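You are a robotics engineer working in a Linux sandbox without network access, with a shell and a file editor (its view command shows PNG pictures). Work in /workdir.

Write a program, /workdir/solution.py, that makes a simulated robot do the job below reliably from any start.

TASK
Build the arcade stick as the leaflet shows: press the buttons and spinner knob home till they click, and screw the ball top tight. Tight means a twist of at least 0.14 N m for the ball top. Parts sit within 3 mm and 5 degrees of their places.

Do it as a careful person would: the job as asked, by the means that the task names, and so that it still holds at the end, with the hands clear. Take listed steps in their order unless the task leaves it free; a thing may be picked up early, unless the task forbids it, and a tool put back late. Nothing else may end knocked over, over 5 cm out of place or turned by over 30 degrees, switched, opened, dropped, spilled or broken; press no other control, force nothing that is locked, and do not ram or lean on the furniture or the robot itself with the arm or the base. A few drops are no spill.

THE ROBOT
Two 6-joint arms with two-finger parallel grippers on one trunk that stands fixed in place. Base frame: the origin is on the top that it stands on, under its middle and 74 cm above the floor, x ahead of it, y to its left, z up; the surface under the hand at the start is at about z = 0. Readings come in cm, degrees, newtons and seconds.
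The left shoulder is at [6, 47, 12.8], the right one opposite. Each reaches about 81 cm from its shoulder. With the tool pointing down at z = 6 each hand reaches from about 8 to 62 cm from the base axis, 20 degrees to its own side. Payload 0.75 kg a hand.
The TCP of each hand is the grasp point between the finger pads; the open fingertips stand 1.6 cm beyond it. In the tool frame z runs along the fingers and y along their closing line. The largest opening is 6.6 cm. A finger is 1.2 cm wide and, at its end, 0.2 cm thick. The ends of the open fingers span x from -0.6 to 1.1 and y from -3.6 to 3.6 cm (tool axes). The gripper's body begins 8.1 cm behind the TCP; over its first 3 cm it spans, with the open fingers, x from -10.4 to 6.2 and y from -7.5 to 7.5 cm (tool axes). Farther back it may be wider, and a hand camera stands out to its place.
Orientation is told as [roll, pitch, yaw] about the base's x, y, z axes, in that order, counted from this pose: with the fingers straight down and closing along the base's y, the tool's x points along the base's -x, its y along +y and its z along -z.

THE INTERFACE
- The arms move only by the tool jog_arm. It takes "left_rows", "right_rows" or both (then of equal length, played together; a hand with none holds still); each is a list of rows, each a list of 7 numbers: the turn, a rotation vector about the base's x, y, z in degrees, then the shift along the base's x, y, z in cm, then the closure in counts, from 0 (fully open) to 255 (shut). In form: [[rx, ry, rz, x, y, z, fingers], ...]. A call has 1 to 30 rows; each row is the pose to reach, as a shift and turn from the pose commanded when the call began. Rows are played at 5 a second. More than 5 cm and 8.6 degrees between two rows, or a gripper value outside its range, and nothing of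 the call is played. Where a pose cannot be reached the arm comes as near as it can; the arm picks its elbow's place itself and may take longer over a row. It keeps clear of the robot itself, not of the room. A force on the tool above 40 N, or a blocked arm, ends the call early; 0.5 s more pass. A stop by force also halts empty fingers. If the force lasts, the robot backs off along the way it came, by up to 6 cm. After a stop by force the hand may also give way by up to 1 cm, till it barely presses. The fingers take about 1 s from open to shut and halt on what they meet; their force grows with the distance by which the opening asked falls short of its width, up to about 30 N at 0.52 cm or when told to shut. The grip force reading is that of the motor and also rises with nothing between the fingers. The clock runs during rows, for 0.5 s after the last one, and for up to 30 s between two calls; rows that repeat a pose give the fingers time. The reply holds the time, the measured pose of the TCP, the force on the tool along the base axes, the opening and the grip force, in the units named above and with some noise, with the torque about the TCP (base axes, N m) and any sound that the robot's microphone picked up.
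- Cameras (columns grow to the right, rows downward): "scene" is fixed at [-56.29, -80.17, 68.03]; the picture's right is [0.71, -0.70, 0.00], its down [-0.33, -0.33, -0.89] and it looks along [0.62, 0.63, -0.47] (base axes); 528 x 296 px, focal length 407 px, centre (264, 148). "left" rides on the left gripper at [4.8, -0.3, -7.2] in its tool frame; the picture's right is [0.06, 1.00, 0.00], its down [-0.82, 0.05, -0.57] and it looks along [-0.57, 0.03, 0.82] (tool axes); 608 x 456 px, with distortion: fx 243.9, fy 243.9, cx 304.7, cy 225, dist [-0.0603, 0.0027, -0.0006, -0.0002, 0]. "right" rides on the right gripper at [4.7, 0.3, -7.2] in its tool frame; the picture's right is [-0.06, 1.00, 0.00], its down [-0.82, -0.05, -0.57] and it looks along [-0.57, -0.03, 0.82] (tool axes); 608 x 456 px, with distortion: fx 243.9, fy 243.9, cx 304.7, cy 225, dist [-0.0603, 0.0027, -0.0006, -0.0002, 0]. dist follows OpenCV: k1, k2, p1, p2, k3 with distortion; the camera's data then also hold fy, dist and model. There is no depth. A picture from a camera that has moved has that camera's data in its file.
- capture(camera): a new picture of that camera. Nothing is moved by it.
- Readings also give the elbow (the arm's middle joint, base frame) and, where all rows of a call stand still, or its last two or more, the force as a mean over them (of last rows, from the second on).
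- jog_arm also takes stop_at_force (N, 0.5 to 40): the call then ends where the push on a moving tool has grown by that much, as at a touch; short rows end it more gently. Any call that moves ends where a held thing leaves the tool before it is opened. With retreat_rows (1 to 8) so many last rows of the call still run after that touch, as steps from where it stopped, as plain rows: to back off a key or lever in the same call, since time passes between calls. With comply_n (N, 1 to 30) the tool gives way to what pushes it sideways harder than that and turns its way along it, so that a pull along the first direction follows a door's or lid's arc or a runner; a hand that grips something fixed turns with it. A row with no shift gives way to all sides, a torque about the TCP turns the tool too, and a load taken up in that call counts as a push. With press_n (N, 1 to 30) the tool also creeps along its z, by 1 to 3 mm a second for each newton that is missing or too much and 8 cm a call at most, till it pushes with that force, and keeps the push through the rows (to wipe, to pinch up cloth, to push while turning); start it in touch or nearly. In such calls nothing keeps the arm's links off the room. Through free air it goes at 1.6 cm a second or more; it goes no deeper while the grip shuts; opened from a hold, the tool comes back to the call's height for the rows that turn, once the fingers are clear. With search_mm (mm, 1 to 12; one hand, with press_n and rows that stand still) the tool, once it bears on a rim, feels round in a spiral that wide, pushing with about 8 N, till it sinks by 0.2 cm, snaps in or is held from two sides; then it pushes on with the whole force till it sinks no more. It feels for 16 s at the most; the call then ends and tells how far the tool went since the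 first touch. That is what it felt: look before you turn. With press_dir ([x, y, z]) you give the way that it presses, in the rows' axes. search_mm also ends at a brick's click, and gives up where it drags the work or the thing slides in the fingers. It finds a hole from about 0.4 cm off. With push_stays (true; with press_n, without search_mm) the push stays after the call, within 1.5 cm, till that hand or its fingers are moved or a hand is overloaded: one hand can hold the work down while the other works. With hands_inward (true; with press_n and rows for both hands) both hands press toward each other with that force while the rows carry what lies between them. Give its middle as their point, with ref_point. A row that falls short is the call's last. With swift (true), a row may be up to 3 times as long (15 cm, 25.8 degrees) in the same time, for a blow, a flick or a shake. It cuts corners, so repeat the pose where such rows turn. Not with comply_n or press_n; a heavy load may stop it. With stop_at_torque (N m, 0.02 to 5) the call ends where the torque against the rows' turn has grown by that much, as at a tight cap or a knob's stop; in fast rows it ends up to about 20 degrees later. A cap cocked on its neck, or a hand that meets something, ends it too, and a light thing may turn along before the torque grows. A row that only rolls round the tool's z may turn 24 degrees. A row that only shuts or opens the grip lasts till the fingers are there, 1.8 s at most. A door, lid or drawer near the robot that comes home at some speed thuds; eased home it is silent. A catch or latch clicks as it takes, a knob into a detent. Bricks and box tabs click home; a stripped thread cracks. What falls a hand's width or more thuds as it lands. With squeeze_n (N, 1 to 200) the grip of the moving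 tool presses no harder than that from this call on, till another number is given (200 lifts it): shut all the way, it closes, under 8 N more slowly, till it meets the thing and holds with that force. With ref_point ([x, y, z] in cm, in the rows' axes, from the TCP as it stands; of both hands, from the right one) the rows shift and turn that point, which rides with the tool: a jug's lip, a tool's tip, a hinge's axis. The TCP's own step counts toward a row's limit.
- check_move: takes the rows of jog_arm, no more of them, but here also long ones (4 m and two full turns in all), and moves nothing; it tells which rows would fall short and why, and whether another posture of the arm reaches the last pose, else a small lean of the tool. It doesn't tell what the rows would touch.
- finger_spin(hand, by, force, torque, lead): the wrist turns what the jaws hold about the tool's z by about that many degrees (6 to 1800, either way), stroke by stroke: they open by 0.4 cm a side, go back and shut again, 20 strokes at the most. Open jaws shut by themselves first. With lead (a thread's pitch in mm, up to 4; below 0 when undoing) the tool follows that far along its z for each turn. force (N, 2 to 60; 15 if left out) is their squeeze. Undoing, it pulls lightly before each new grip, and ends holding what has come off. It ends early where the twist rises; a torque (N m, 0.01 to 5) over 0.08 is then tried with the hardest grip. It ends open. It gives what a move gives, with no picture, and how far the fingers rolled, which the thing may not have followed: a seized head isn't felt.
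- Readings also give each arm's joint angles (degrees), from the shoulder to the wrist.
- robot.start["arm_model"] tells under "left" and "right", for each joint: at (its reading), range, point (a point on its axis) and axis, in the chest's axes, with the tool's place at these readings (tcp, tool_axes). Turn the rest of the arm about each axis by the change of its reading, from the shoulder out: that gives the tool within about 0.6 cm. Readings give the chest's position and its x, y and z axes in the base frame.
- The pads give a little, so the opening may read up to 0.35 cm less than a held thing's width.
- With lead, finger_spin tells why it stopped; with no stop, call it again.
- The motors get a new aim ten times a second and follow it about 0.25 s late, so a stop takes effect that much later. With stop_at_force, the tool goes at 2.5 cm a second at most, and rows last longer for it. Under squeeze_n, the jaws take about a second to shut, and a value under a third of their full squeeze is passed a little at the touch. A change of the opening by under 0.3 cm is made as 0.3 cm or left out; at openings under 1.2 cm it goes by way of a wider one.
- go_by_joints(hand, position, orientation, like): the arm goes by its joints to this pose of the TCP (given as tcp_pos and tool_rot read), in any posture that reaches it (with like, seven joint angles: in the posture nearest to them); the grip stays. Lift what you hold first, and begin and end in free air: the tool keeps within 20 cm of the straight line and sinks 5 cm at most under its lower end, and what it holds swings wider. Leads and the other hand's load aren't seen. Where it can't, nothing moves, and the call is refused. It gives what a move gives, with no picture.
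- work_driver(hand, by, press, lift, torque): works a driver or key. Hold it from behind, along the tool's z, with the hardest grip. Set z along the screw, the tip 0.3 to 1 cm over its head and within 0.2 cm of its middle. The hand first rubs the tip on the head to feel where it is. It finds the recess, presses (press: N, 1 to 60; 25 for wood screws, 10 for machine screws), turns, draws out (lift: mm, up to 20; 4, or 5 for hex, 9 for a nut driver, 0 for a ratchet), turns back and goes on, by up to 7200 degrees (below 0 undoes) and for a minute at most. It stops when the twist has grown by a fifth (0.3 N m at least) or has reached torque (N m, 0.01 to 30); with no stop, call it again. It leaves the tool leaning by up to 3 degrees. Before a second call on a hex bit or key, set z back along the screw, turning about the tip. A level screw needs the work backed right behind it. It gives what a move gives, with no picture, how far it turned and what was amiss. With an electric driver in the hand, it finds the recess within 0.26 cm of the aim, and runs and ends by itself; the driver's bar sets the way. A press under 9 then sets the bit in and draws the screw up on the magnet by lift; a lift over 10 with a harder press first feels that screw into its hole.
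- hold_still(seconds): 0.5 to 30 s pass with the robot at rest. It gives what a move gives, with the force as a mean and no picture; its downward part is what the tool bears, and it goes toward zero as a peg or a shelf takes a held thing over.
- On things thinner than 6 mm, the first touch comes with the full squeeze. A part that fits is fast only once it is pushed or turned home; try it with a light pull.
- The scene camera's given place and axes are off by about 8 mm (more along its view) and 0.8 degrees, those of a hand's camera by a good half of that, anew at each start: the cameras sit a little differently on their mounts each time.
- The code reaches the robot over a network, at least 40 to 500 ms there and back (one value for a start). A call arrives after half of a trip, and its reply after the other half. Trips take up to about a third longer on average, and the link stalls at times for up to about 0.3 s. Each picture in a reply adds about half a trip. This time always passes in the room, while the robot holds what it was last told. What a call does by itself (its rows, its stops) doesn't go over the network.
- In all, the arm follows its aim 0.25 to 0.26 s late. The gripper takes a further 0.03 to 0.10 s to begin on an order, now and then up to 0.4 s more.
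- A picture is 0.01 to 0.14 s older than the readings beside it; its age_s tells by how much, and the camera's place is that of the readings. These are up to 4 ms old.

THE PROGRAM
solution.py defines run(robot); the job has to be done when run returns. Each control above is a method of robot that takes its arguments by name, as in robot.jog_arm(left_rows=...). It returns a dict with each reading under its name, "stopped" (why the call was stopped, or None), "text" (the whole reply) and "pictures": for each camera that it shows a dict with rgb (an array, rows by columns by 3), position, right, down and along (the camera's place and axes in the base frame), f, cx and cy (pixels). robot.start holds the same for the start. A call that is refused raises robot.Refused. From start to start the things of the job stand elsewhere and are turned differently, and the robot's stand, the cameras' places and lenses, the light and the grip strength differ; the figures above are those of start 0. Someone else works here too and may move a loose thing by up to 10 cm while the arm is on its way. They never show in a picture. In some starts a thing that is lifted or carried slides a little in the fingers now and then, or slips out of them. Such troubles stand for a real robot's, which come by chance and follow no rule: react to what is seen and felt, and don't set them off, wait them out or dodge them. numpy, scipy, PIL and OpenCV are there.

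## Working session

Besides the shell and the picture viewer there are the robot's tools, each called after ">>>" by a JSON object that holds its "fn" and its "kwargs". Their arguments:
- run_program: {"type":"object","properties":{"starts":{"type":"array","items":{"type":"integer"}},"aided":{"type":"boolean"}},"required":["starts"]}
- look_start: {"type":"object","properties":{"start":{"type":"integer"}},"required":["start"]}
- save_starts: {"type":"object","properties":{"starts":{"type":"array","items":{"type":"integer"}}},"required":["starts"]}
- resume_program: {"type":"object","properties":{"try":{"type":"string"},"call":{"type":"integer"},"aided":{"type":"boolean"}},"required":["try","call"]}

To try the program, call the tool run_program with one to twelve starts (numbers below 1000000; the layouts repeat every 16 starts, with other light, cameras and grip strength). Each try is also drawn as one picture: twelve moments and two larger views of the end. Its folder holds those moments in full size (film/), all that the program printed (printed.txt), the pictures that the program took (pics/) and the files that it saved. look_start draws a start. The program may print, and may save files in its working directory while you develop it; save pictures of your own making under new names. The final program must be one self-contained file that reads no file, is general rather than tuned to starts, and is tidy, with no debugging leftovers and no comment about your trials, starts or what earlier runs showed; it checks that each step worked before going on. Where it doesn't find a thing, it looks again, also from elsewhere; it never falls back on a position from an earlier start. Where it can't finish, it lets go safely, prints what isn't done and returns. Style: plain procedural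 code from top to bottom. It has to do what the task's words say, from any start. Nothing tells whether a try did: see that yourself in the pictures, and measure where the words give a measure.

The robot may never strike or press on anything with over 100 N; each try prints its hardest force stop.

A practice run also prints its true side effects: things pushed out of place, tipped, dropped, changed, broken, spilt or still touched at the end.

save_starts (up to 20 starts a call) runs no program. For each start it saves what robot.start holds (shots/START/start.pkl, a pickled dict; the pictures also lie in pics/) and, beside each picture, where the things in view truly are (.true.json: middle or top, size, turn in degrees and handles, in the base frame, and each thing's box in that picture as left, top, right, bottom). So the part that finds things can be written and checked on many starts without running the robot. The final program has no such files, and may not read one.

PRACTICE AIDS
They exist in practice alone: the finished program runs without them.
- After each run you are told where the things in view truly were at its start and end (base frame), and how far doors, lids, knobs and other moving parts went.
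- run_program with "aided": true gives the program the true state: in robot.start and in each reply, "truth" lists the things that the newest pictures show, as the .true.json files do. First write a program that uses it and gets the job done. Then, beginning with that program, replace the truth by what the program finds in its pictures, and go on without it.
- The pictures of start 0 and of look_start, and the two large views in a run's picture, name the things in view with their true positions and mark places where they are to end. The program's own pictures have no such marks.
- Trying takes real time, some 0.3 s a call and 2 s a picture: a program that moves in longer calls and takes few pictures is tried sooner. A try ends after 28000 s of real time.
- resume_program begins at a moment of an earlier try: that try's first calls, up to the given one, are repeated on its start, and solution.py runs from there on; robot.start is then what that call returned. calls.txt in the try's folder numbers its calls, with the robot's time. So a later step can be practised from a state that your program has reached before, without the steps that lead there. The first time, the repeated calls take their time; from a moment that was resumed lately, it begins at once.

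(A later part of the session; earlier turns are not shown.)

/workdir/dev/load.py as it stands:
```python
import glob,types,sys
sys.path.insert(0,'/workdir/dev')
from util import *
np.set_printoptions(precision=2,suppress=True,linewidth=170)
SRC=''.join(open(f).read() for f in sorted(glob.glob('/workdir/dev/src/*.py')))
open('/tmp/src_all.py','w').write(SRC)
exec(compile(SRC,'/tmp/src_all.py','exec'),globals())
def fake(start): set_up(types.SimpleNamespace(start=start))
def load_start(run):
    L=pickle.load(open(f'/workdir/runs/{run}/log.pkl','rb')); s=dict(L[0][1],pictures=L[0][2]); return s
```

```bash
cd /workdir/dev; cat src/28_plan.py src/30_motion.py
```

```text
# ---------------------------------------------------------------- planning round the obstacles

def gripper_points(opening):
    """Balls that fill the gripper, as x, y, z in the tool frame and radius; those of the fingertips have none."""
    balls = []
    for back in (0, 0.4, 0.9, 1.6, 2.5, 3.6, 5, 6.5, 8):
        for x in np.linspace(-0.4 * back, 0.9 + 0.17 * back, 3):
            balls += [(x, side * (opening / 2 + 0.25 + 0.42 * back), 1.6 - back, 0.08 * back) for side in (-1, 1)]
    for x in np.linspace(-9.9, 5.7, 7):
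        for y in np.linspace(-7, 7, 7):
            if abs(y) < 3 or abs(x) < 5:
                balls += [(x, y, z, 1.5) for z in (-9, -12)]
    return np.array(balls + [(5.5, y, -7.2, 2.2) for y in (-1.5, 1.5)] + [(0, 0, z, 5.5) for z in (-16, -20)])


def box_gap(T, points, half_length, half_width, top):
    x, y, z = np.moveaxis(apply(inverse(T), points), -1, 0)
    return np.max([np.abs(x) - half_length, np.abs(y) - half_width, z - top], 0)


def gaps(poses, balls, level, parts):
    """For each tool pose, its distance from each obstacle. The fingertips may come close to the level worked on."""
    points = np.einsum('nij,kj->nki', poses[:, :3, :3], balls[:, :3]) + poses[:, None, :3, 3]
    tips = 1.2 * (balls[:, 3] < 0.1)
    solids = [points[..., 2] + tips * (level == 0), 71 - points[..., 0],
              box_gap(case_pose(), points, 16.3, 10.3, 0) + tips * (level == PANEL_Z)]
    if S['board'] is not None:
        solids.append(box_gap(S['board'], points, 9.5, 2.7, 1.2 if level == PEG_Z else 2.4) + tips * (level == PEG_Z))
    if S['leaflet'] is not None:
        x, y, z = np.moveaxis(apply(inverse(S['leaflet']), points), -1, 0)
        solids.append(np.max([z * np.cos(LEAFLET_LEAN) - x * np.sin(LEAFLET_LEAN), np.abs(y) - 21, z - 27], 0) - 0.5)
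    columns = posts() + [(-1, 0, 3, 70)] + [(*S['shoulder'][hand][:2], 5, 17) for hand in HANDS]
    columns += [(*seat_pose('knob', 0)[:2, 3], 0.4, PANEL_Z + 1.5), (*seat_pose('ball', 0)[:2, 3], 0.5, PANEL_Z + 3.6)]
    for place, part in S['fitted'].items():
        home = seat_pose(place, SEATS[part['kind']]['home'])
        columns += [(*home[:2, 3], *np.max(piece, 0) + [0, home[2, 3]]) for piece in SHAPES[part['kind']][-2:]]
    for part in parts:
        radius = np.vstack(SHAPES[part['kind']])[:, 0].max() + (0.2 if part['pose'][2, 2] > 0.9 else 0.8)
        columns.append((*middle_of(part)[:2], radius, 2 * middle_of(part)[2] - part['level'] + 0.2))
    low, high = points.min((0, 1)), points.max((0, 1))
    for x, y, radius, top in columns:
        if low[2] < top + 8 and np.all(np.abs(np.clip([x, y], low[:2], high[:2]) - [x, y]) < radius + 8):
            solids.append(np.maximum(np.hypot(points[..., 0] - x, points[..., 1] - y) - radius, points[..., 2] - top))
    return np.min(np.array(solids) - balls[:, 3], -1).T


def others(without=None):
    """The loose parts that are surely there."""
    return [part for part in S['parts'] if part is not without and part['votes'] > (0 if part['colour'] in HUES else 0.3)]


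def room_at(points, level, parts):
    """How far it is sideways from points on a level to the nearest obstacle."""
    poses = np.array([frame(None, [x, y, 0]) for x, y in points[:, :2]])
    return np.delete(gaps(poses, np.zeros((1, 4)), None, parts), [0, 2] if level else [0], 1).min(1)


def strain(hand, poses):
    """For each tool pose, a cost that grows towards the limits of the arm and is endless beyond them."""
    upper, fore, palm = S['links']
    fingers = poses[:, :3, 2]
    reach = poses[:, :3, 3] - palm * fingers - S['shoulder'][hand]
    span = np.linalg.norm(reach, axis=1)
    slope = np.arcsin(reach[:, 2] / span) - np.arccos(np.clip((fore ** 2 + span ** 2 - upper ** 2) / (2 * fore * span), -1, 1))
    outward = unit(reach * [1, 1, 0])
    forearm = outward * np.cos(slope)[:, None] + UP * np.sin(slope)[:, None]
    pitch = np.arccos(np.sum(forearm * fingers, 1))
    hinge = unit(np.cross(forearm, fingers))
    twist = np.arccos(np.clip(np.sum(hinge * np.cross(UP, outward), 1), -1, 1))
    roll = np.arccos(np.clip(np.sum(hinge * poses[:, :3, 1], 1), -1, 1))
    cost = np.maximum(span - 53, 0) ** 2 / 14 + np.maximum(20 - span, 0) ** 2 / 30 + 0.25 * roll ** 2 + twist ** 2
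    away = np.linalg.norm((poses[:, :3, 3] - S['shoulder'][hand])[:, :2], axis=1)
    room = away - 14 - np.minimum(5.5 * roll, 4.5) - 6 * np.sum(fingers * outward, 1)
    room += 0.5 * np.maximum(poses[:, 2, 3] - 5, 0)
    cost += np.maximum(3 - room, 0) ** 2
    ok = (span < upper + fore - 1.29) & (room > 0) & (pitch > 14 * DEG) & (pitch < 119 * DEG)
    ok &= (roll < 150 * DEG) & (twist < 75 * DEG)
    return np.where(ok, cost, np.inf)


def costs_of(hand, poses, opening, level, without=None):
    """What each of some tool poses costs in strain, in nearness to obstacles and in likeness to one that failed."""
    poses = np.array(poses)
    cost = np.maximum(strain(hand, poses), strain(hand, poses + frame(None, 5 * UP) - np.eye(4)))
    able = np.isfinite(cost)
    if able.any():
        gap = gaps(poses[able], gripper_points(opening), level, others(without))
        crowding = np.sum(3 * np.maximum(1.1 - gap, 0) ** 2 + 40 * np.maximum(0.1 - gap, 0), 1)
        cost[able] += np.where(gap.min(1) < -0.6, np.inf, crowding)
    for T in S['failed']:
        near = np.linalg.norm(poses[:, :3, 3] - T[:3, 3], axis=1) < 2.5
        cost += 4 * (near & (np.sum(poses[:, :3, :3] * T[:3, :3], (1, 2)) > 1 + 2 * np.cos(25 * DEG)))
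    return cost


def holding_pose(part, R):
    """The tool's pose, with the axes R, for holding a part."""
    grip = GRIPS[part['kind']]
    T = frame(R, apply(part['pose'], [0, 0, grip['height']]) - R @ [0.25, 0, grip['depth']])
    lowest = apply(T, box_points([0, -grip['take'] / 2, 1.6], [0.9, grip['take'] / 2, 1.6], 2))[:, 2].min()
    floor = 0 if part['level'] == PEG_Z else part['level']
    return raised(T, max(floor + (-0.05 if part['kind'] == 'washer' else 0.15) - lowest, 0))


def lean_of(part):
    return angle_between(part['pose'][:3, 2], UP)


def best_hold(hand, part, leans, opening, without, yaw_step=10):
    """The cost and the pose of the best way to hold an upright part with the tool leaning so.

    On the panel, the camera should face the panel's middle.
    """
    poses = np.array([holding_pose(part, attitude(yaw, *leans)) for yaw in np.arange(0, 360, yaw_step) * DEG])
    cost = costs_of(hand, poses, GRIPS[part['kind']][opening], part['level'], without)
    if part['level'] == PANEL_Z:
        cost += np.maximum(box_gap(case_pose(), poses[:, :3, 3] + 7 * poses[:, :3, 0], 11, 5, 99), 0) ** 2 / 30
    return cost.min(), poses[cost.argmin()]


def free_spots(part, hands):
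    """Spots on the table and on the panel where these hands may set a part down, the best first: x, y, level, cost."""
    table = grid_of(np.arange(8, 50, 2.0), np.arange(-42, 43, 2.0), 0).reshape(-1, 3)
    panel = apply(case_pose(), grid_of(np.arange(-13, 13.1, 1.3), np.arange(-7.6, 7.7, 1.9), 0).reshape(-1, 3))
    holes = np.array([seat_pose(place, 0)[:3, 3] for place in HOLES])
    panel = panel[np.linalg.norm(panel[:, None] - holes, axis=-1).min(1) > 3.6]
    spots = []
    for points, level, least in ((table, 0, 3.5), (panel, PANEL_Z, 2.2)):
        room = room_at(points, level, others(part))
        cost = 0.1 * level + 0.2 * np.maximum(7 - room, 0) + 0.003 * np.linalg.norm(points - middle_of(part), axis=1)
        spots += list(np.c_[points[:, :2], np.full(len(points), level), cost][room > least])
    spots = np.array(spots)
    radii = np.linalg.norm(spots[:, None, :2] - np.array([S['shoulder'][hand][:2] for hand in hands]), axis=-1)
    return spots[np.argsort(np.sum(np.maximum(np.abs(radii - 42) - 9, 0) ** 2, 1) / 14 + spots[:, 3])]


def set_at(part, spot, axis=UP):
    return dict(part, level=spot[2], pose=resting(part['kind'], spot[:3], axis, spot[2]))


def plan_carry(part, place):
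    """How to bring an upright part to its place, or to a spot from which a hand can.

    Returns the hand, its pose for taking, its pose for putting, and the spot, which is None for the place itself.
    """
    goal = dict(part, level=PANEL_Z, pose=seat_pose(place, SEATS[part['kind']]['free']))
    ways = [(hand, (tilt * DEG, side * DEG)) for hand in HANDS for side in (0, -15, 15)
            for tilt in (0, 7, 14, 22, 30, 40, -12, -24)]
    square = [way for way in ways if way[1][1] == 0]
    takes = {way: best_hold(way[0], part, way[1], 'take', part) for way in ways}
    puts = {way: best_hold(way[0], goal, way[1], 'leave', part) for way in square}
    take_cost = {way: takes[way][0] + np.sum(np.square(np.array(way[1]) / [30, 10] / DEG)) for way in ways}
    put_cost = {way: puts[way][0] + (way[1][0] / ((1 if place == 'ball' else 15) * DEG)) ** 2 for way in square}
    way = min(square, key=lambda way: take_cost[way] + put_cost[way])
    best = take_cost[way] + put_cost[way], (way[0], takes[way][1], puts[way][1], None)
    penalty = 50 if part['kind'] == 'washer' else 2
    if best[0] > min(take_cost.values()) + min(put_cost.values()) + penalty:
        firsts, seconds = (sorted(cost, key=cost.get)[:4] for cost in (take_cost, put_cost))
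        for spot in free_spots(part, (firsts[0][0], seconds[0][0]))[:12]:
            holds = {way: best_hold(way[0], set_at(part, spot), way[1], 'take', part, 20) for way in set(firsts + seconds)}
            way = min(firsts, key=lambda way: take_cost[way] + holds[way][0])
            cost = take_cost[way] + holds[way][0] + min(holds[way][0] + put_cost[way] for way in seconds) + spot[3]
            if cost + penalty < best[0]:
                best = cost + penalty, (way[0], takes[way][1], holds[way][1], spot)
    S['cost'] = best[0]
    return best[1] if np.isfinite(best[0]) else None


def plan_turn(part):
    """How to turn a fallen part towards upright: it is taken with the tool tilted one way and set down with it
    tilted the other way. Returns the same as plan_carry.
    """
    axis, lean = part['pose'][:3, 2], lean_of(part)
    enough = 0 if lean < 110 * DEG else lean / 2 if part['kind'] == 'ball' else 90 * DEG
    yaws = np.arctan2(axis[1], axis[0]) + np.arange(0, 360, 30 if lean > 165 * DEG else 180) * DEG
    tilts = np.arange(-42, 50, 7) * DEG
    opening = GRIPS[part['kind']]['take']
    best = (np.inf, None)
    for hand in HANDS:
        takes = np.array([holding_pose(part, attitude(yaw, tilt)) for yaw in yaws for tilt in tilts])
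        take_cost = costs_of(hand, takes, opening, part['level'], part)
        if np.isinf(take_cost.min()):
            continue
        in_tool = takes[:, :3, :3].transpose(0, 2, 1) @ axis
        left = np.arccos(np.clip(in_tool @ np.array([attitude(0, tilt)[2] for tilt in tilts]).T, -1, 1))
        turn_cost = take_cost[:, None] + (np.maximum(left - enough, 0) / (8 * DEG)) ** 2
        spots = free_spots(part, (hand,))
        for spot in spots[spots[:, 2] == 0][:40:5]:
            puts = [best_hold(hand, set_at(part, spot), (tilt, 0), 'take', part, 30) for tilt in tilts]
            cost = turn_cost + [put[0] for put in puts] + spot[3]
            take, put = np.unravel_index(cost.argmin(), cost.shape)
            if cost.min() < best[0]:
                best = cost.min(), (hand, takes[take], puts[put][1], spot)
    S['cost'] = best[0]
    return best[1]


# ---------------------------------------------------------------- moving

def call(control, **arguments):
    try:
        S['reply'] = getattr(S['robot'], control)(**arguments)
    except S['robot'].Refused:
        return dict(S['reply'], stopped='refused')
    S['heard'] += ' '.join(line for line in S['reply']['text'].split('\n') if 'heard' in line)
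    return S['reply']


def play(hand, reads, **options):
    """Moves through poses, given as they should read, passing over any out of reach. Tells whether it got to the last."""
    reads, start, skipped = list(reads), read_pose(hand), 0
    while reads:
        rows = [[*map(float, rotvec(T[:3, :3] @ start[:3, :3].T) / DEG), *map(float, T[:3, 3] - start[:3, 3]),
                 S['grip'][hand]] for T in reads[:30]]
        reply = call('jog_arm', **{hand + '_rows': rows}, **options)
        if reply['stopped']:
            return False
        short = re.search(r'out of reach.*?row (\d+)', reply['text'])
        if not short:
            start, reads = reads[len(rows) - 1], reads[len(rows):]
            continue
        start, reads, skipped = read_pose(hand), reads[int(short[1]):], skipped + 1
        if not reads or skipped > 10:
            return False
        reads[:1] = line(start, reads[0], 4)
    return True


def stay(hand, rows, **options):
    return play(hand, [read_pose(hand)] * rows, **options)


def line(a, b, step):
    """Poses on the straight way from a to b."""
    rotation, shift = rotvec(b[:3, :3] @ a[:3, :3].T), b[:3, 3] - a[:3, 3]
    count = int(max(norm(shift) / step, norm(rotation) / (6 * DEG))) + 1
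    return [frame(turn(rotation * k) @ a[:3, :3], a[:3, 3] + shift * k) for k in np.arange(1, count + 1) / count]


def nudge(hand, shift, rotation=(0, 0, 0), step=0.6, **options):
    read = read_pose(hand)
    return play(hand, line(read, frame(turn(rotation) @ read[:3, :3], read[:3, 3] + shift), step), **options)


def lower(hand, T, heights):
    """Comes down on the pose T in steps, which keeps the joints' friction on one side."""
    for height in heights:
        now = tool_pose(hand)
        shift, rotation = T[:3, 3] + height * UP - now[:3, 3], rotvec(T[:3, :3] @ now[:3, :3].T)
        shift[2] = min(shift[2], -0.08)
        if not nudge(hand, shift, rotation * (norm(rotation) > 0.7 * DEG)):
            return False
    return True


def rise(hand, height):
    goal = tool_pose(hand)[2, 3] + height
    for _ in range(4):
        missing = goal - tool_pose(hand)[2, 3]
        if missing < 0.5:
            break
        nudge(hand, (missing + 0.5) * UP)


def push_way(hand):
    """The way to press in so that the soft joints give a force straight down."""
    T = read_pose(hand)
    axes, points = joint_axes(hand, T)
    J = np.cross(axes, T[:3, 3] + 1.6 * T[:3, 2] - points)
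    return [*map(float, unit(unit(J.T @ (J @ -UP / STIFFNESS)) - 0.5 * UP))]


def want_opening(hand, opening):
    S['grip'][hand] = int(np.clip(round((6.6 - opening) * 38.4), 0, 255))


def set_grip(hand, opening):
    want_opening(hand, opening)
    return stay(hand, 6)


def look(hand):
    return make_view(hand, S['robot'].capture(camera=hand)['pictures'][hand])


def bearing(hand, point):
    reach = np.asarray(point)[:2] - S['shoulder'][hand][:2]
    return np.arctan2(reach[1], reach[0])


def attitude(yaw, tilt=0.0, side=0.0):
    """The tool's axes with its camera behind it as seen along yaw, the fingers pointing ahead by tilt and aside."""
    return spin(yaw) @ turn([side, -tilt, 0]) @ DOWN


def polar(hand, T):
    """A pose as seen from the shoulder: bearing, radius, height, roll of the wrist and lean of the tool."""
    azimuth = bearing(hand, T[:3, 3])
    R = spin(-azimuth) @ T[:3, :3]
    lean = swing(-UP, R[:, 2])
    upright = lean.T @ R @ DOWN
    return np.r_[azimuth, norm((T[:3, 3] - S['shoulder'][hand])[:2]), T[2, 3],
                 np.arctan2(upright[1, 0], upright[0, 0]), rotvec(lean)[:2]]


def pose_at(hand, q):
    place = S['shoulder'][hand] * [1, 1, 0] + [q[1] * np.cos(q[0]), q[1] * np.sin(q[0]), q[2]]
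    return frame(spin(q[0]) @ turn([q[4], q[5], 0]) @ spin(q[3]) @ DOWN, place)


def within_reach(hand, T):
    """A pose drawn towards the shoulder as far as the arm's length asks."""
    upper, fore, palm = S['links']
    reach = T[:3, 3] - palm * T[:3, 2] - S['shoulder'][hand]
    most = np.sqrt(max((upper + fore - 1.3) ** 2 - reach[2] ** 2, 1))
    return shifted(T, -max(norm(reach[:2]) - most, 0) * unit(reach * [1, 1, 0]))


def arc(hand, corners):
    """Poses on the way round the shoulder through some polar poses, with a short rest at each."""
    poses = []
    for a, b in zip(corners, corners[1:]):
        d = np.abs(b - a)
        count = int(np.ceil(max(norm([d[0] * max(a[1], b[1]), d[1], d[2]]) / 3.2,
                                (abs(b[0] + b[3] - a[0] - a[3]) + norm(d[4:]) + 0.5 * d[0]) / (7 * DEG))))
        poses += [pose_at(hand, a + (b - a) * min(k / count, 1)) for k in range(1, count + 2) if count]
    return [within_reach(hand, T) for T in poses]


def route(hand, goal):
    """The lowest way to a pose that keeps the gripper and what it holds clear of everything."""
    balls = gripper_points(max(S['reply'][hand + '_opening'], 6.6 - S['grip'][hand] / 38.4))
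    if S['held'][hand]:
        balls = np.vstack([balls, [*apply(S['held'][hand]['grip'], [0, 0, 1.2]), 1.9]])
    first, last = polar(hand, tool_pose(hand)), polar(hand, goal)
    best = (np.inf, None)
    for radius in (99, 44, 32):
        for height in np.arange(min(first[2], last[2]), 31, 2) if min(first[2], last[2]) < 31 else [31]:
            ends = [np.r_[q[:2], max(q[2], height), q[3:]] for q in (first, last)]
            inner = [np.r_[q[0], min(q[1], radius), q[2:]] for q in ends]
            cruise = np.array(arc(hand, [ends[0], *inner, ends[1]]) or [goal])
            gap = gaps(cruise, balls, None, others()).min()
            cost = 4 * max(2.5 - gap, 0) ** 2 + 0.1 * height + 0.02 * len(cruise)
            cost += 20 * np.isinf(strain(hand, cruise)).mean()
            if cost < best[0]:
                best = cost, [first, ends[0], *inner, ends[1], last]
            if gap > 2.5:
                break
    return arc(hand, best[1]) or [goal]


def travel(hand, goal):
    """Brings a hand to a pose in free air, after the other hand has made room. Tells whether it got there."""
    if S['busy'] != hand:
        park(S['busy'])
    S['busy'] = hand
    if not play(hand, [read_of(hand, T) for T in route(hand, goal)]):
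        return False
    return norm(tool_pose(hand)[:3, 3] - goal[:3, 3]) < 3


def park(hand):
    return travel(hand, pose_at(hand, [0, 30, 24, 0, 0, 0]))
```

```bash
cd /workdir/dev; cat src/40_look.py src/50_work.py; cat devlog.py
```

```text
# ---------------------------------------------------------------- looking round

def tour(round_number):
    """Pictures from above all of the table. Each round takes them from slightly other places."""
    views = []
    aside, down = ((0, 0), (-12, 0), (10, 0))[round_number % 3]
    for hand, side in zip(HANDS, (1, -1)):
        want_opening(hand, 6.6)
        for azimuth, radius, height, roll, tilt in SURVEY:
            travel(hand, pose_at(hand, [side * (azimuth + aside) * DEG, radius, height, side * roll * DEG, 0, -tilt * DEG]))
            views.append(look(hand))
    return views


def calibrate(views):
    """Finds the case in a tour's pictures and learns the arms' errors from it. Tells whether it was found."""
    for hand in HANDS:
        for view in [view for view in views if view['hand'] == hand][:4]:
            see_fingers(view)
    central = sorted(views, key=lambda view: norm(on_level(view, np.array([304, 100]), PANEL_Z)[:2] - [30, 0]))
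    for view in central[:10]:
        match, where = find_case(view)
        if match > 0.55:
            place_case(where)
            if see_case(view):
                break
    else:
        return False
    waiting = [other for other in central if other is not view]
    for _ in range(2):
        for view in list(waiting):
            forget_local_error(view['hand'], view['read'])
            if see_case(view):
                waiting = [other for other in waiting if other is not view]
    for hand in HANDS:
        forget_local_error(hand, frame())
    return True


def survey(round_number):
    """Finds the case, the leaflet, the loose parts and the peg board anew. Tells whether the case was found."""
    views = tour(round_number)
    S['doubts'] = 0
    if not calibrate(views):
        return False
    match, leaflet = find_leaflet([view for k, view in enumerate(views) if k % len(SURVEY) in (3, 4)])
    if match > 0.5:
        S['leaflet'] = leaflet
    S['parts'] = []
    for view in views:
        note_parts(view, (0, PANEL_Z) if round_number else (0,))
    washers = [part for part in S['parts'] if part['kind'] == 'washer' and part['level'] == PEG_Z]
    if washers and S['board'] is None:
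        S['board'] = find_board(views, max(washers, key=lambda part: part['match'])['pose'])
    return True


def keep_case_in_sight(view):
    """Checks the case's place with a picture, allowing for its having slid a little."""
    if see_case(view) is not False:
        return True
    before = S['P'].copy()
    doubt_case(0.7, 2 * DEG)
    if see_case(view):
        return True
    S['P'] = before
    S['doubts'] += 1
    return False


def choose(kind, colour, place):
    """The loose part that is most likely the one asked for."""
    def doubt(part):
        way = norm(middle_of(part) - seat_pose(place, 0)[:3, 3])
        return (part['kind'] != kind) - min(part['votes'], 0.6) - 0.3 * (part['level'] == PANEL_Z) + 0.002 * way
    return min((part for part in S['parts'] if alike(part['colour'], colour)
                and (part['kind'] == kind or part['scale'] < CLOSE)), key=doubt, default=None)


def look_near(hand, point, colour):
    """Looks from higher up round a point at which a part went missing, until one of its colour turns up."""
    known = [part for part in S['parts'] if alike(part['colour'], colour) and part['votes'] > 0.2]
    want_opening(hand, 6.6)
    radius = norm(point[:2] - S['shoulder'][hand][:2])
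    for back, roll in ((6, 0), (2, 60), (2, -60), (14, 0)):
        travel(hand, pose_at(hand, [bearing(hand, point), np.clip(radius - back, 18, 48), 20, roll * DEG, 0, 0]))
        view = look(hand)
        see_case(view)
        note_parts(view, (0, PANEL_Z))
        if any(alike(part['colour'], colour) and part['votes'] > 0.2 and all(apart(part, old) > 2 for old in known)
               for part in S['parts']):
            return


# ---------------------------------------------------------------- taking and putting down

def is_holding(hand):
    part = S['held'][hand]
    return part is not None and S['reply'][hand + '_opening'] > 0.5 * GRIPS[part['kind']]['width']


def is_lying(part):
    return FALLEN < lean_of(part) < 165 * DEG


def held_pose(hand):
    return tool_pose(hand) @ S['held'][hand]['grip']


def as_seated(part):
    """A button shows only its top once it is in its hole."""
    return dict(part, kind=part['kind'] + ' top') if part['kind'] in ('large', 'small') else part


def see_held(hand, sunk=False):
    """Measures how the held part sits in the fingers. Returns the picture with the part masked, or None."""
    part, view = S['held'][hand], look(hand)
    whole = np.full_like(view['free'], 255)
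    to_camera = inverse(mount(hand))
    shape, guess = (as_seated(part), part['grip']) if sunk else (part, part['guess'])
    fits = []
    for doubts in ((0.02, 0.03, 0.02, 0.15, 0.1, 0.1), (0.05, 0.25, 0.05, 0.3, 0.15, 0.4)):
        T, _, share = fit_part(view, to_camera @ guess, spread_in(shifted(guess, [0, 0, -1]), doubts), shape, whole)
        fits.append((share, T))
    share, T = fits[fits[1][0] > fits[0][0] + 0.12]
    S['shares'] = fits[0][0], fits[1][0]
    if share < 0.45 or not is_holding(hand):
        return None
    part['grip'] = mount(hand) @ T
    if T is fits[1][1]:
        part['guess'] = part['grip']
    for _, pixels in hulls_of(view, T, part['kind']):
        paint(view['free'], pixels, 0)
    return view


def pick_up(hand, part, T):
    """Takes a part with the tool's axes as in T, after a close look. Tells whether it is in the hand."""
    kind = part['kind']
    want_opening(hand, GRIPS[kind]['take'])
    if not travel(hand, raised(T, 5)):
        S['failed'].append(T)
        return False
    view = look(hand)
    see_case(view)
    note_parts(view, {0, PANEL_Z if part['level'] == PANEL_Z else 0})
    found = min((other for other in S['parts'] if alike(other['colour'], part['colour']) and other['time'] == view['time']),
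                key=lambda other: apart(other, part), default=None)
    if found is None or apart(found, part) > 2:
        S['parts'] = [other for other in S['parts'] if apart(other, part) > 1 or not alike(other['colour'], part['colour'])]
        if found is None or apart(found, part) > 11:
            look_near(hand, middle_of(part), part['colour'])
        return False
    seen = taken_as(found, kind)
    if found['kind'] != kind or angle_between(seen['pose'][:3, 2], part['pose'][:3, 2]) > 20 * DEG:
        return False
    veer = swing(*(other['pose'][:3, 2] * [1, 1, 0] for other in (part, seen))) if is_lying(part) else np.eye(3)
    T = holding_pose(seen, veer @ T[:3, :3])
    if not (lower(hand, T, (3, 1.6, 0.7, 0.3, 0)) and set_grip(hand, 0)
            and abs(S['reply'][hand + '_opening'] - GRIPS[kind]['width']) < 0.4):
        S['failed'].append(T)
        set_grip(hand, GRIPS[kind]['take'])
        rise(hand, 4)
        return False
    grip = inverse(tool_pose(hand)) @ seen['pose']
    grip[1, 3] -= apply(grip, [0, 0, GRIPS[kind]['height']])[1]
    forget(found)
    S['held'][hand] = dict(seen, grip=grip, guess=grip)
    rise(hand, 3)
    return is_holding(hand)


def let_go(hand, opening, level):
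    """Opens the fingers and notes the part as loose where it is."""
    part = dict(S['held'][hand], pose=held_pose(hand), level=level, votes=1.0, scale=6)
    if lean_of(part) < FALLEN:
        part['pose'] = resting(part['kind'], middle_of(part), UP, level)
    if part['kind'] == 'ball' and S['ball axis'] is not None:
        S['ball axis'] = part['pose'][:3, 2]
    set_grip(hand, opening)
    S['held'][hand] = None
    S['parts'].append(part)
    return part


def set_down(hand, R, spot):
    """Puts the held part on a free spot."""
    part = S['held'][hand]

    def aim():
        turned = R @ part['grip'][:3, :3]
        return frame(R, resting(part['kind'], spot[:3], turned[:, 2], spot[2])[:3, 3] - R @ part['grip'][:3, 3])
    if not travel(hand, raised(aim(), 3.5)):
        S['failed'].append(aim())
        return
    view = see_held(hand)
    if view:
        see_case(view)
    if is_holding(hand):
        lower(hand, aim(), (2, 1, 0.5, 0.2, -0.1))
        let_go(hand, GRIPS[part['kind']]['take'], spot[2])
        rise(hand, 4)


# ---------------------------------------------------------------- fitting

def height_and_miss(pose, place):
    """How high a part's foot is over the panel, and how far it is off the axis of its place."""
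    away = pose[:3, 3] - seat_pose(place, 0)[:3, 3]
    return away[2], norm(away[:2])


def enter(hand, place, R):
    """Sets the held part into or onto its seat. Tells whether it went in straight."""
    part = S['held'][hand]
    seat = SEATS[part['kind']]

    def aim():
        upright = swing(R @ part['grip'][:3, 2], UP) @ R
        return frame(upright, seat_pose(place, seat['mouth'])[:3, 3] - upright @ part['grip'][:3, 3])

    def watch(sunk=False):
        view = see_held(hand, sunk)
        return view is not None and keep_case_in_sight(view) and is_clear()

    def is_clear():
        gap = gaps(aim()[None], gripper_points(S['reply'][hand + '_opening']), PANEL_Z, others())
        return gap.min() > -0.6 and angle_between(R @ part['grip'][:3, 2], UP) < FALLEN
    if not (is_clear() and travel(hand, raised(aim(), 3)) and watch() and lower(hand, aim(), (1.8, 1.0))
            and watch() and lower(hand, aim(), (0.6, 0.35, 0.25))):
        return False
    stay(hand, 3, press_n=4, search_mm=3)
    doubt_case(0.1, 0.3 * DEG)
    if not watch(sunk=True):
        return False
    height, miss = height_and_miss(held_pose(hand), place)
    S['entered'] = height, miss, angle_between(held_pose(hand)[:3, 2], UP) / DEG
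    return height < seat['entered'] and miss < 0.4


def see_seated(hand, part, place):
    """Looks at a part that was let go at its place. Returns its foot's height, or None if it is not there."""
    view = look(hand)
    seat = SEATS[part['kind']]
    whole = view['free'].copy()
    guess = seat_pose(place, (seat['home'] + seat['free']) / 2)
    for _, pixels in hulls_of(view, inverse(camera_pose(view)) @ guess, part['kind']):
        paint(view['free'], pixels, 0)
    keep_case_in_sight(view)
    guess, camera = seat_pose(place, (seat['home'] + seat['free']) / 2), camera_pose(view)
    spread = np.diag(np.square([0.03, 0.03, 0.001, 0.04, 0.04, 0.3]))
    T, _, share = fit_part(view, inverse(camera) @ guess, spread, as_seated(part), whole)
    height, miss = height_and_miss(camera @ T, place)
    S['seated'] = height - seat['home'], miss, share
    return height if share > 0.5 and miss < 0.3 else None


def press_home(hand, part, place, R):
    """Presses a button or the knob with the shut fingertips until it clicks. Tells whether it did."""
    set_grip(hand, 0)
    top = seat_pose(place, SEATS[part['kind']]['free'] + SHAPES[part['kind']][-1][-1][1])[:3, 3]
    lower(hand, frame(R, top - R @ [0.45, 0, 1.6]), (1.6, 0.8, 0.3, 0))
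    way = push_way(hand)
    for force in (8, 14, 20, 25, 30, 30):
        if 'snap' in S['heard']:
            break
        stay(hand, 7, press_n=force, press_dir=way)
    stay(hand, 6, press_n=1, press_dir=way)
    doubt_case(0.15, 0.4 * DEG)
    rise(hand, 3)
    set_grip(hand, 4.8)
    return 'snap' in S['heard']


def screw_tight(hand, part):
    """Screws the ball top down, setting the hand back on its middle in between. Tells whether the twist rose."""
    for _ in range(7):
        reply = call('finger_spin', hand=hand, by=540, force=15, torque=TIGHT, lead=1.0)
        if 'torque asked' in (reply['stopped'] or ''):
            return True
        now = tool_pose(hand)
        upright = swing(now[:3, 2], -UP)
        goal = holding_pose(dict(part, pose=seat_pose('ball', SEATS['ball']['free'])), upright @ now[:3, :3])
        nudge(hand, goal[:3, 3] + 0.5 * UP - now[:3, 3], rotvec(upright))
    return False


def take_back(hand, part, T):
    """Takes a part that did not go home out of its seat again. T is where the tool let it go."""
    want_opening(hand, GRIPS[part['kind']]['leave'])
    if travel(hand, raised(T, 3.5)) and lower(hand, T, (2, 1, 0.4, 0)):
        if part['kind'] == 'ball':
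            call('finger_spin', hand=hand, by=-1800, force=15, lead=-1.0)
        set_grip(hand, 0)
    S['held'][hand] = part
    rise(hand, 3)


def install(hand, place, R):
    """Fits the held part. Tells whether it is home."""
    part = S['held'][hand]
    kind = part['kind']
    S['heard'] = ''
    for _ in range(3):
        if enter(hand, place, R):
            break
        if not is_holding(hand):
            return False
        rise(hand, 3)
    else:
        S['ball axis'] = None if kind == 'ball' and S['doubts'] == 0 else S['ball axis']
        return False
    release = tool_pose(hand)
    fast = kind != 'ball' or screw_tight(hand, part)
    forget(let_go(hand, GRIPS[kind]['leave'], PANEL_Z))
    rise(hand, 3.5)
    height = see_seated(hand, part, place)
    if kind in ('large', 'small', 'knob') and height is not None:
        fast = press_home(hand, part, place, R) or press_home(hand, part, place, R)
        height = SEATS[kind]['home']
    if not fast or height is None or height > SEATS[kind]['home'] + 0.3:
        take_back(hand, part, release)
        return False
    S['fitted'][place] = part
    S['doubts'] = 0
    return True


def free_hand(hand):
    """Puts down what the hand still holds, or looks for what it has lost. Tells whether the hand is empty."""
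    part = S['held'][hand]
    if part and is_holding(hand):
        across, _, along = part['grip'][:3, 2]
        tilt = np.clip(np.arctan2(-across, -along), -35 * DEG, 42 * DEG)
        for spot in free_spots(dict(part, pose=held_pose(hand)), (hand,))[:200:4]:
            cost, T = best_hold(hand, set_at(part, spot), (tilt, 0), 'take', None, 20)
            if cost < 4 and is_holding(hand):
                set_down(hand, T[:3, :3], spot)
    if S['held'][hand] and not is_holding(hand):
        S['held'][hand] = None
        S['dropped'].add((part['kind'], part['colour']))
        if part['kind'] == 'ball':
            S['ball axis'] = None
        look_near(hand, tool_pose(hand)[:3, 3], part['colour'])
    return S['held'][hand] is None


def do_step(kind, colour, place):
    """Fetches and fits one part, trying anew from wherever things stand after a setback."""
    surveys = 0
    for _ in range(40):
        part = choose(kind, colour, place)
        part = part and taken_as(part, kind)
        plan = part and (plan_turn(part) if lean_of(part) > FALLEN else plan_carry(part, place))
        if not plan or S['doubts'] > 2:
            surveys += 1
            if surveys > 3:
                return False
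            survey(surveys)
            continue
        hand, take, put, spot = plan
        if pick_up(hand, part, take):
            if spot is not None:
                set_down(hand, put[:3, :3], spot)
            elif install(hand, place, put[:3, :3]):
                return True
            else:
                S['failed'].append(put)
        if not free_hand(hand):
            return False
    return False


def run(robot):
    set_up(robot)
    for hand in HANDS:
        azimuth, radius, height, *turns = polar(hand, read_pose(hand))
        play(hand, line(read_pose(hand), pose_at(hand, [azimuth, min(radius, 40), max(height, 27), *turns]), 3))
    steps = list(STEPS)
    if survey(0) or survey(1):
        while steps and do_step(*steps[0]):
            steps.pop(0)
    park(S['busy'])
    for kind, colour, place in steps:
        print('Not done:', colour, kind, 'at', place)
# ---- development logging (not part of the final program)
import pickle, traceback, time, copy
LOG = []
def say(*a):
    with open('say.txt', 'a') as f: print(*a, file=f)
def snapshot(): return copy.deepcopy({k: S[k] for k in S if k not in ('robot', 'reply')})
class Logged:
    def __init__(self, robot):
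        self.robot, self.start, self.Refused, self.n = robot, robot.start, robot.Refused, 0
        self.keep('start', {}, robot.start)
    def keep(self, name, kw, r):
        pics = {c: dict(p, rgb=cv2.imencode('.jpg', p['rgb'], [1, 97, cv2.IMWRITE_JPEG_SAMPLING_FACTOR, cv2.IMWRITE_JPEG_SAMPLING_FACTOR_444])[1]) for c, p in (r.get('pictures') or {}).items()}
        LOG.append((name, kw, {k: v for k, v in r.items() if k != 'pictures'}, pics, pickle.dumps(snapshot()) if name == 'capture' else None))
        extra = [l[:200] for l in r['text'].split('\n') if l and not l.startswith(('left_', 'right_', 'chest', 'time_s', 'truth', 'left ', 'right '))]
        if extra and name not in ('capture', 'start'): say('      ', len(LOG) - 1, name, {k: v for k, v in kw.items() if 'rows' not in k and k != 'press_dir'}, *extra)
    def __getattr__(self, name):
        def f(**kw):
            r = getattr(self.robot, name)(**kw); self.n += 1
            self.keep(name, kw, r)
            return r
        return f
def show(h, tag=''):
    r = S['reply']
    say(len(LOG) - 1, tag, 't', r['time_s'], np.round(tool_pose(h)[:3, 3], 2), 'F', r[h + '_contact_force'], 'open', r[h + '_opening'])
def truth(name=''):
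    src = [l for l in LOG if l[2].get('truth')]
    return [t for t in src[-1][2]['truth'] if name in t['name']] if src else []
def near(p):
    c = sorted([t for t in truth() if t['size'][0] < 5], key=lambda t: norm(np.array(t['centre'][:2]) - p[:2]))
    return (c[0]['name'][:5], c[0]['centre'], c[0]['tilt']) if c else ''
def brief(p): return p and '%s %s %s L%g up%.2f m%.2f s%.0f v%.1f' % (p['colour'], p['kind'], np.round(middle_of(p), 1), p['level'], p['pose'][2, 2], p['match'], p['scale'], p['votes'])
def trace(name, text):
    f = globals()[name]
    def g(*a, **k):
        r = f(*a, **k); t = text(r, *a)
        if t is not None: say(len(LOG) - 1, '%.0fs' % S['reply']['time_s'], name, *t)
        return r
    globals()[name] = g
def tilt_of(T): return round(np.arcsin(-T[2, 0]) / DEG)
trace('survey', lambda r, n: [r, S['x'][48:] * [1, 1, 1 / DEG], None if S['leaflet'] is None else S['leaflet'][:2, 3], None if S['board'] is None else S['board'][:2, 3], *['\n    ' + brief(p) for p in S['parts']]])
trace('choose', lambda r, *a: [a, brief(r)])
for _n in ('plan_carry', 'plan_turn'): trace(_n, lambda r, *a: [r and (r[0], 'tilt', tilt_of(r[1]), tilt_of(r[2]), 'side', round(r[1][2, 1], 1), 'roll', round(polar(r[0], r[1])[3] / DEG), round(polar(r[0], r[2])[3] / DEG), r[3]), round(S['cost'], 1)])
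trace('see_hole', lambda r, v, b: [S['ball axis'], round(float(b['dark']), 2)])
trace('pick_up', lambda r, h, p, T: ['OK' if r else 'FAIL', S['reply'][h + '_opening'], brief(S['held'][h]), near(middle_of(p))])
trace('see_held', lambda r, h, *a: ['ok' if r else 'FAIL', np.array(S['shares']), apply(S['held'][h]['grip'], [0, 0, GRIPS[S['held'][h]['kind']]['height']]), 'lean %.1f' % (angle_between(held_pose(h)[:3, 2], UP) / DEG), near(tool_pose(h)[:3, 3])])
trace('keep_case_in_sight', lambda r, v: None if r and 'agree' in v and v['agree'][1] > .8 * v['agree'][0] else ['ok' if r else 'FAIL', v.get('agree')])
trace('enter', lambda r, *a: ['OK' if r else 'FAIL', np.array(S.pop('entered', 0))])
trace('see_seated', lambda r, h, p, pl: ['OK' if r is not None else 'FAIL', np.array(S['seated']), near(seat_pose(pl, 0)[:3, 3])])
trace('travel', lambda r, h, T: None if r else ['FAIL', h, T[:3, 3], tool_pose(h)[:3, 3]])
trace('press_home', lambda r, *a: ['OK' if r else 'FAIL'])
trace('look_near', lambda r, *a: [a])
trace('do_step', lambda r, *a: ['=====', 'OK' if r else 'FAIL', a])
_run = run
if 'SNAP' in globals():
    def _run(robot):
        st, reply = pickle.loads(__import__('base64').b64decode(SNAP))
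        S.update({'ball axis': UP}, dropped=set(), doubts=0, failed=[]); S.update(st); S.update(robot=robot, reply=reply)
        if 'resumed' in globals(): resumed()
        else:
            for step in STEPS:
                if step[2] not in S['fitted'] and not do_step(*step): break
        park(S['busy'])
def run(robot):
    np.set_printoptions(precision=2, suppress=True, linewidth=200, legacy='1.25')
    try: _run(Logged(robot))
    except Exception: say(traceback.format_exc()); print(traceback.format_exc()[-600:])
    pickle.dump(LOG, open('log.pkl', 'wb'))
```

```bash
cd /workdir/dev; cat t24.py; cat t25.py; cat ik.py; cat ed.py; cat res.py; cat sm; cat sy; ls set | head -30; ls /workdir /workdir/runs 2>/dev/null | head -60
```

```text
from ik import *
def cases(pat='*'):
    for f in sorted(glob.glob(f'/workdir/dev/set/{pat}.pkl')):
        for run,n,st,p,h,reply,T in pickle.load(open(f,'rb')):
            S.clear();S.update({'ball axis':UP},dropped=set(),doubts=0,failed=[]);S.update(pickle.loads(st));S['reply']=reply
            v=make_view(h,dict(p,rgb=cv2.imdecode(p['rgb'],1)));v['n']=n;v['run']=run
            yield v,T
def crop(v,c,size=140,w=3.0):
    px=pixels_of(v,c);k=w*v['f']/apply(inverse(camera_pose(v)),c)[2];s=size/2/k
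    M=np.array([[s,0,size/2-s*px[0]],[0,s,size/2-s*px[1]]]);im=cv2.warpAffine(v['rgb'],M,(size,size),flags=cv2.INTER_CUBIC)
    return (255*(im/255)**.7).astype(np.uint8)
if __name__=='__main__':
    ims=[];good=0;worst={}
    for v,T in cases(*sys.argv[1:2]):
        see_case(v);sd=seeds(v,table_mask(v),0)
        for k,c,tilt in T:
            px,col=min(sd,key=lambda s:norm(s[0]-pixels_of(v,c)),default=(None,None))
            far=px is None or norm(on_level(v,px,c[2])-c)>2.8
            if not far: S['dropped']={(a,b) for a,b,_ in STEPS}
            p=None if far else identify(v,px,col,0)
            ok=p and p['kind']==k and (k=='ball' or abs(lean_of(p)/DEG-tilt)<25) and is_likely(v,p)
            if ok and k=='ball': see_hole(v,p);worst.setdefault(('dark',tilt),[]).append(p['dark'])
            if ok: good+=1;worst.setdefault((k,p['colour']),[]).append(p['match'])
            else:
                print(len(ims),v['run'][4:],v['n'],k,tilt,'->',brief(p),p and is_likely(v,p));im=crop(v,c);cv2.putText(im,str(len(ims)),(2,14),0,.5,(255,255,0));ims.append(im)
    print(good,'good',{k:np.round(np.percentile(x,[0,50]),2).tolist() for k,x in worst.items()})
    if ims: sheet(ims[:40],10)
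from ik import *
import re
out,start=pickle.load(open('/workdir/runs/021_start14/probe.pkl','rb'));fake(start)
B=[]
for tag,a,b,t in out:
    m=re.findall(r'row (\d): ([^;]*); short by ([\d.]+) cm and ([\d.]+)',t)
    if not m or m[0][0]!='3': print(tag,t[:110]) if '-v' in sys.argv else 0;continue
    T=shifted(b,unit(a[:3,3]-b[:3,3])*float(m[0][2]));B.append((tag,T,m[0][1],float(m[0][3])))
if __name__=='__main__':
  balls=gripper_points(4.2);sh=S['shoulder']['left']
  rows={}
  for tag,T,why,deg in B:
    p=apply(T,balls[:,:3]);c=sh[:2] if tag[0]=='base' else np.zeros(2)
    d=np.hypot(*(p[:,:2]-c).T)-balls[:,3];k=d.argmin()
    rows.setdefault(tag[:4],[]).append('%s r%.0f d%.1f z%.0f%s'%(tag[4],norm(T[:2,3]-c),d[k],p[k,2],'' if 'body' in why else '!'))
  for k,x in rows.items():
    if k[0]=='base' and k[1]==0: print(k[2:],' | '.join(x))
  ks=[k for k in rows if k[0]=='pole']
  for az in (-30,0,40,80):
    for z in (3,20): print(az,z,' | '.join('%d: '%k[3]+rows[k][0][2:] for k in ks if k[1:3]==(az,z)))
from load import *
def getlog(run): 
    L=pickle.load(open(f'/workdir/runs/{run}/log.pkl','rb'))
    for l in L:
        for p in l[3].values(): p['rgb']=cv2.imdecode(p['rgb'],1)
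    return L
def start_of(L): return dict(L[0][2],pictures=L[0][3])
def joints(hand,T):
    axes,pts=joint_axes(hand,T);sh,el,wr=pts[0],pts[2],pts[3];side=axes[1];out=np.cross(side,UP)
    def ang(a,b,ax): return np.arctan2(np.cross(a,b)@ax,a@b)
    return np.array([np.arctan2(out[1],out[0]),ang(UP,el-sh,side),ang(el-sh,wr-el,side),ang(side,axes[4],axes[3]),ang(axes[3],T[:3,2],axes[4]),ang(axes[4],T[:3,1],T[:3,2])])
def views(run):
    L=getlog(run);fake(start_of(L));V={}
    for n,(name,kw,r,p,st) in enumerate(L):
        if name=='capture':
            S['x'],S['P']=st['x'].copy(),st['P'].copy();h=kw['camera'];v=make_view(h,p[h]);v['x'],v['P']=st['x'].copy(),st['P'].copy();v['truth']=r.get('truth');v['reply']=S['reply'];V[n]=v
        elif name!='start' and 'time_s' in r and 'left_tcp_pos' in r: S['reply']=r
    return V
def use(v): S['x'],S['P']=v['x'].copy(),v['P'].copy();S['reply']=v['reply']
def draw(v,T,kind,size=360,w=None,extra=None):
    pts,_=outline(v,T,kind);px=project(v,apply(T,pts));c=(px.max(0)+px.min(0))/2;k=(w or 1.3)*np.ptp(px,axis=0).max()/2;s=size/2/k
    M=np.array([[s,0,size/2-s*c[0]],[0,s,size/2-s*c[1]]]);im=cv2.warpAffine(v['rgb'],M,(size,size),flags=cv2.INTER_CUBIC);im=(255*(im/255)**.65).astype(np.uint8)
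    for q in px: cv2.circle(im,tuple(int(a*16) for a in M@[*q,1]),16,(0,255,0),-1,cv2.LINE_AA,4)
    if extra is not None:
        for q in extra: cv2.circle(im,tuple(int(a*16) for a in M@[*q,1]),16,(255,0,255),-1,cv2.LINE_AA,4)
    return im
survey_=survey
def survey(run,verbose=False):
    L=getlog(run);fake(start_of(L));V=[];tr={}
    for n,(name,kw,r,p,st) in enumerate(L):
        for t in r.get('truth') or []: tr[(t['name'],*t['centre'])]=t
        if name=='capture' and kw['camera']!='scene':
            v=make_view(kw['camera'],p[kw['camera']]);V.append(v);v['n']=n
            if len(V)%8==1: v['fingers']=see_fingers(v)
        elif 'left_tcp_pos' in r: S['reply']=r
    best=max((find_case(v)+(i,) for i,v in enumerate(V) if i%8 in(4,5)),key=lambda a:a[0])
    S['x'][48:]=best[1];doubt_case(3,.1);order=[best[2]]+[i for i in range(len(V)) if i!=best[2]]
    ok={}
    for i in order+order:
        if not ok.get(i): forget_local_error(V[i]['hand'],V[i]['read']);ok[i]=see_case(V[i])
    for h in HANDS: S['x'][SLOT[h]][18:]=0
    if verbose: print(run,round(best[0],2),''.join('x' if ok[i] else '.' for i in range(len(V))),[v['fingers'] for v in V if 'fingers' in v],S['x'][48:]*[1,1,1/DEG],[(t['centre'],t['yaw']) for t in tr.values() if 'case' in t['name'] or 'leaf' in t['name']])
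    return V,list(tr.values())
_L={}
def rlog(run):
    if run not in _L: _L.clear();_L[run]=pickle.load(open(f'/workdir/runs/{run}/log.pkl','rb'))
    return _L[run]
def at(run,n):
    """State and view at the last capture up to log entry n."""
    L=rlog(run)
    while L[n][0]!='capture': n-=1
    S.clear();S.update({'ball axis':UP},dropped=set(),doubts=0,failed=[]);S.update(pickle.loads(L[n][4]));k=n
    while 'left_tcp_pos' not in L[k][2] or L[k][0]=='capture': k-=1
    S['reply']=L[k][2];h=L[n][1]['camera'];p=dict(L[n][3][h]);p['rgb']=cv2.imdecode(p['rgb'],1)
    v=make_view(h,p);v['n']=n;v['truth']=L[n][2].get('truth');return v
def caps(run,a=0,b=10**9): return [n for n,l in enumerate(rlog(run)) if l[0]=='capture' and a<=n<=b]
def brief(p): return p and '%s %s %s L%g up%.2f m%.2f s%.0f' % (p['colour'], p['kind'], np.round(middle_of(p), 1), p['level'], p['pose'][2, 2], p['match'], p['scale'])
def overlay(v,parts=()):
    im=(255*(v['rgb']/255)**.7).astype(np.uint8)
    for p in parts:
        T=inverse(camera_pose(v))@p['pose']
        for q in project(v,apply(T,outline(v,T,p['kind'])[0])): cv2.circle(im,tuple(int(a) for a in q),1,(0,255,0),-1)
    cv2.putText(im,str(v.get('n')),(5,20),0,.7,(255,255,0),2);return im
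def pics(run,ns,cols=4,scale=.6): sheet([overlay(at(run,n)) for n in ns],cols,scale=scale)
def resurvey(run,first=0):
    ns=caps(run,first)[:2*len(SURVEY)];V=[at(run,n) for n in ns];at(run,ns[-1])
    import ik;ik.tour=lambda r:V;ik.survey_.__globals__['tour']=lambda r:V
    return V,survey_(0)
def dump(run,a,b):
    L=rlog(run)
    for n in range(a,b):
        name,kw,r=L[n][:3]
        h='left' if 'left_rows' in kw else 'right'
        if name=='jog_arm': print(n,len(kw[h+'_rows']),np.array(kw[h+'_rows'][-1]).round(1),r[h+'_tcp_pos'],r[h+'_tool_rot'],r[h+'_contact_force'],r[h+'_opening'],(r['stopped'] or '')[:30])
def sub(f, a, b):
    import glob
    f=glob.glob('/workdir/dev/src/'+f+'*')[0]
    s=open(f).read(); assert s.count(a)==1,(f,s.count(a),a); open(f,'w').write(s.replace(a,b))
def cut(f, a, b, new):
    import glob
    f=glob.glob('/workdir/dev/src/'+f+'*')[0]
    s=open(f).read(); i=s.index(a); j=s.index(b,i) if b else len(s); open(f,'w').write(s[:i]+new+s[j:])
import sys,pickle,base64,os
L=pickle.load(open(f'/workdir/runs/{sys.argv[1]}/log.pkl','rb'));n=int(sys.argv[2]);assert L[n][0]=='capture',[k for k in range(n-9,n+9) if L[k][0]=='capture']
k=n
while 'left_tcp_pos' not in L[k][2] or L[k][0]=='capture': k-=1
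st=pickle.loads(L[n][4]);print(st['held'],len(st['fitted']))
open('/tmp/snap.py','w').write('SNAP = %r\n'%base64.b64encode(pickle.dumps((st,L[k][2]))))
os.system('/workdir/dev/mk.sh /tmp/snap.py '+' '.join(sys.argv[3:]))
#!/bin/bash
# sm prefix : one line per run, then the unusual lines
for d in /workdir/runs/$1*; do r=$(basename $d)
echo "## $r ok=$(grep -c '===== OK' $d/say.txt) surveys=$(grep -c ' survey ' $d/say.txt) pickfail=$(grep -c 'pick_up FAIL' $d/say.txt) enterfail=$(grep -c 'enter FAIL' $d/say.txt) turns=$(grep -c plan_turn $d/say.txt)"
/workdir/dev/sy $r 0 99999 ${2:-130} | grep -E 'FAIL|left the tool|leant|Error|thud|look_near|force on|blocked|plan_turn|None inf|refus|short|crack' | grep -v 'keep_case_in_sight ok' | head -${3:-14}
done
#!/bin/bash
# sy run from to : compact log
grep -v '^    [a-z]' /workdir/runs/$1/say.txt | awk -v a=${2:-0} -v b=${3:-99999} '{n=$1+0; if(n>=a&&n<=b||n==0)print}' | sed 's/  */ /g; s/the [a-z]* tool went since the first touch/went/; s/stopped in row [0-9]* ([a-z]* hand)/stop/; s/jog_arm //; s/ [0-9]*s / /' | tr -d "'" | cut -c1-${4:-150}
016_start0.pkl
016_start1.pkl
018_start0.pkl
020_start1.pkl
020_start10.pkl
020_start14.pkl
020_start4.pkl
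/workdir:
__pycache__
dev
pics
runs
shots
solution.py
start0

/workdir/runs:
002_start6
003_start0
004_start0
004_start13
004_start2
004_start6
005_start0
005_start13
005_start14
006_start0
007_start0
007_start5
008_start5
009_start0
010_start0
011_start0
012_start0
013_start17
013_start19
013_start20
013_start23
013_start25
013_start26
013_start29
013_start30
014_start0
015_start0
016_start0
016_start1
017_start0
018_start0
019_start0
020_start1
020_start10
020_start14
020_start4
021_start14
```

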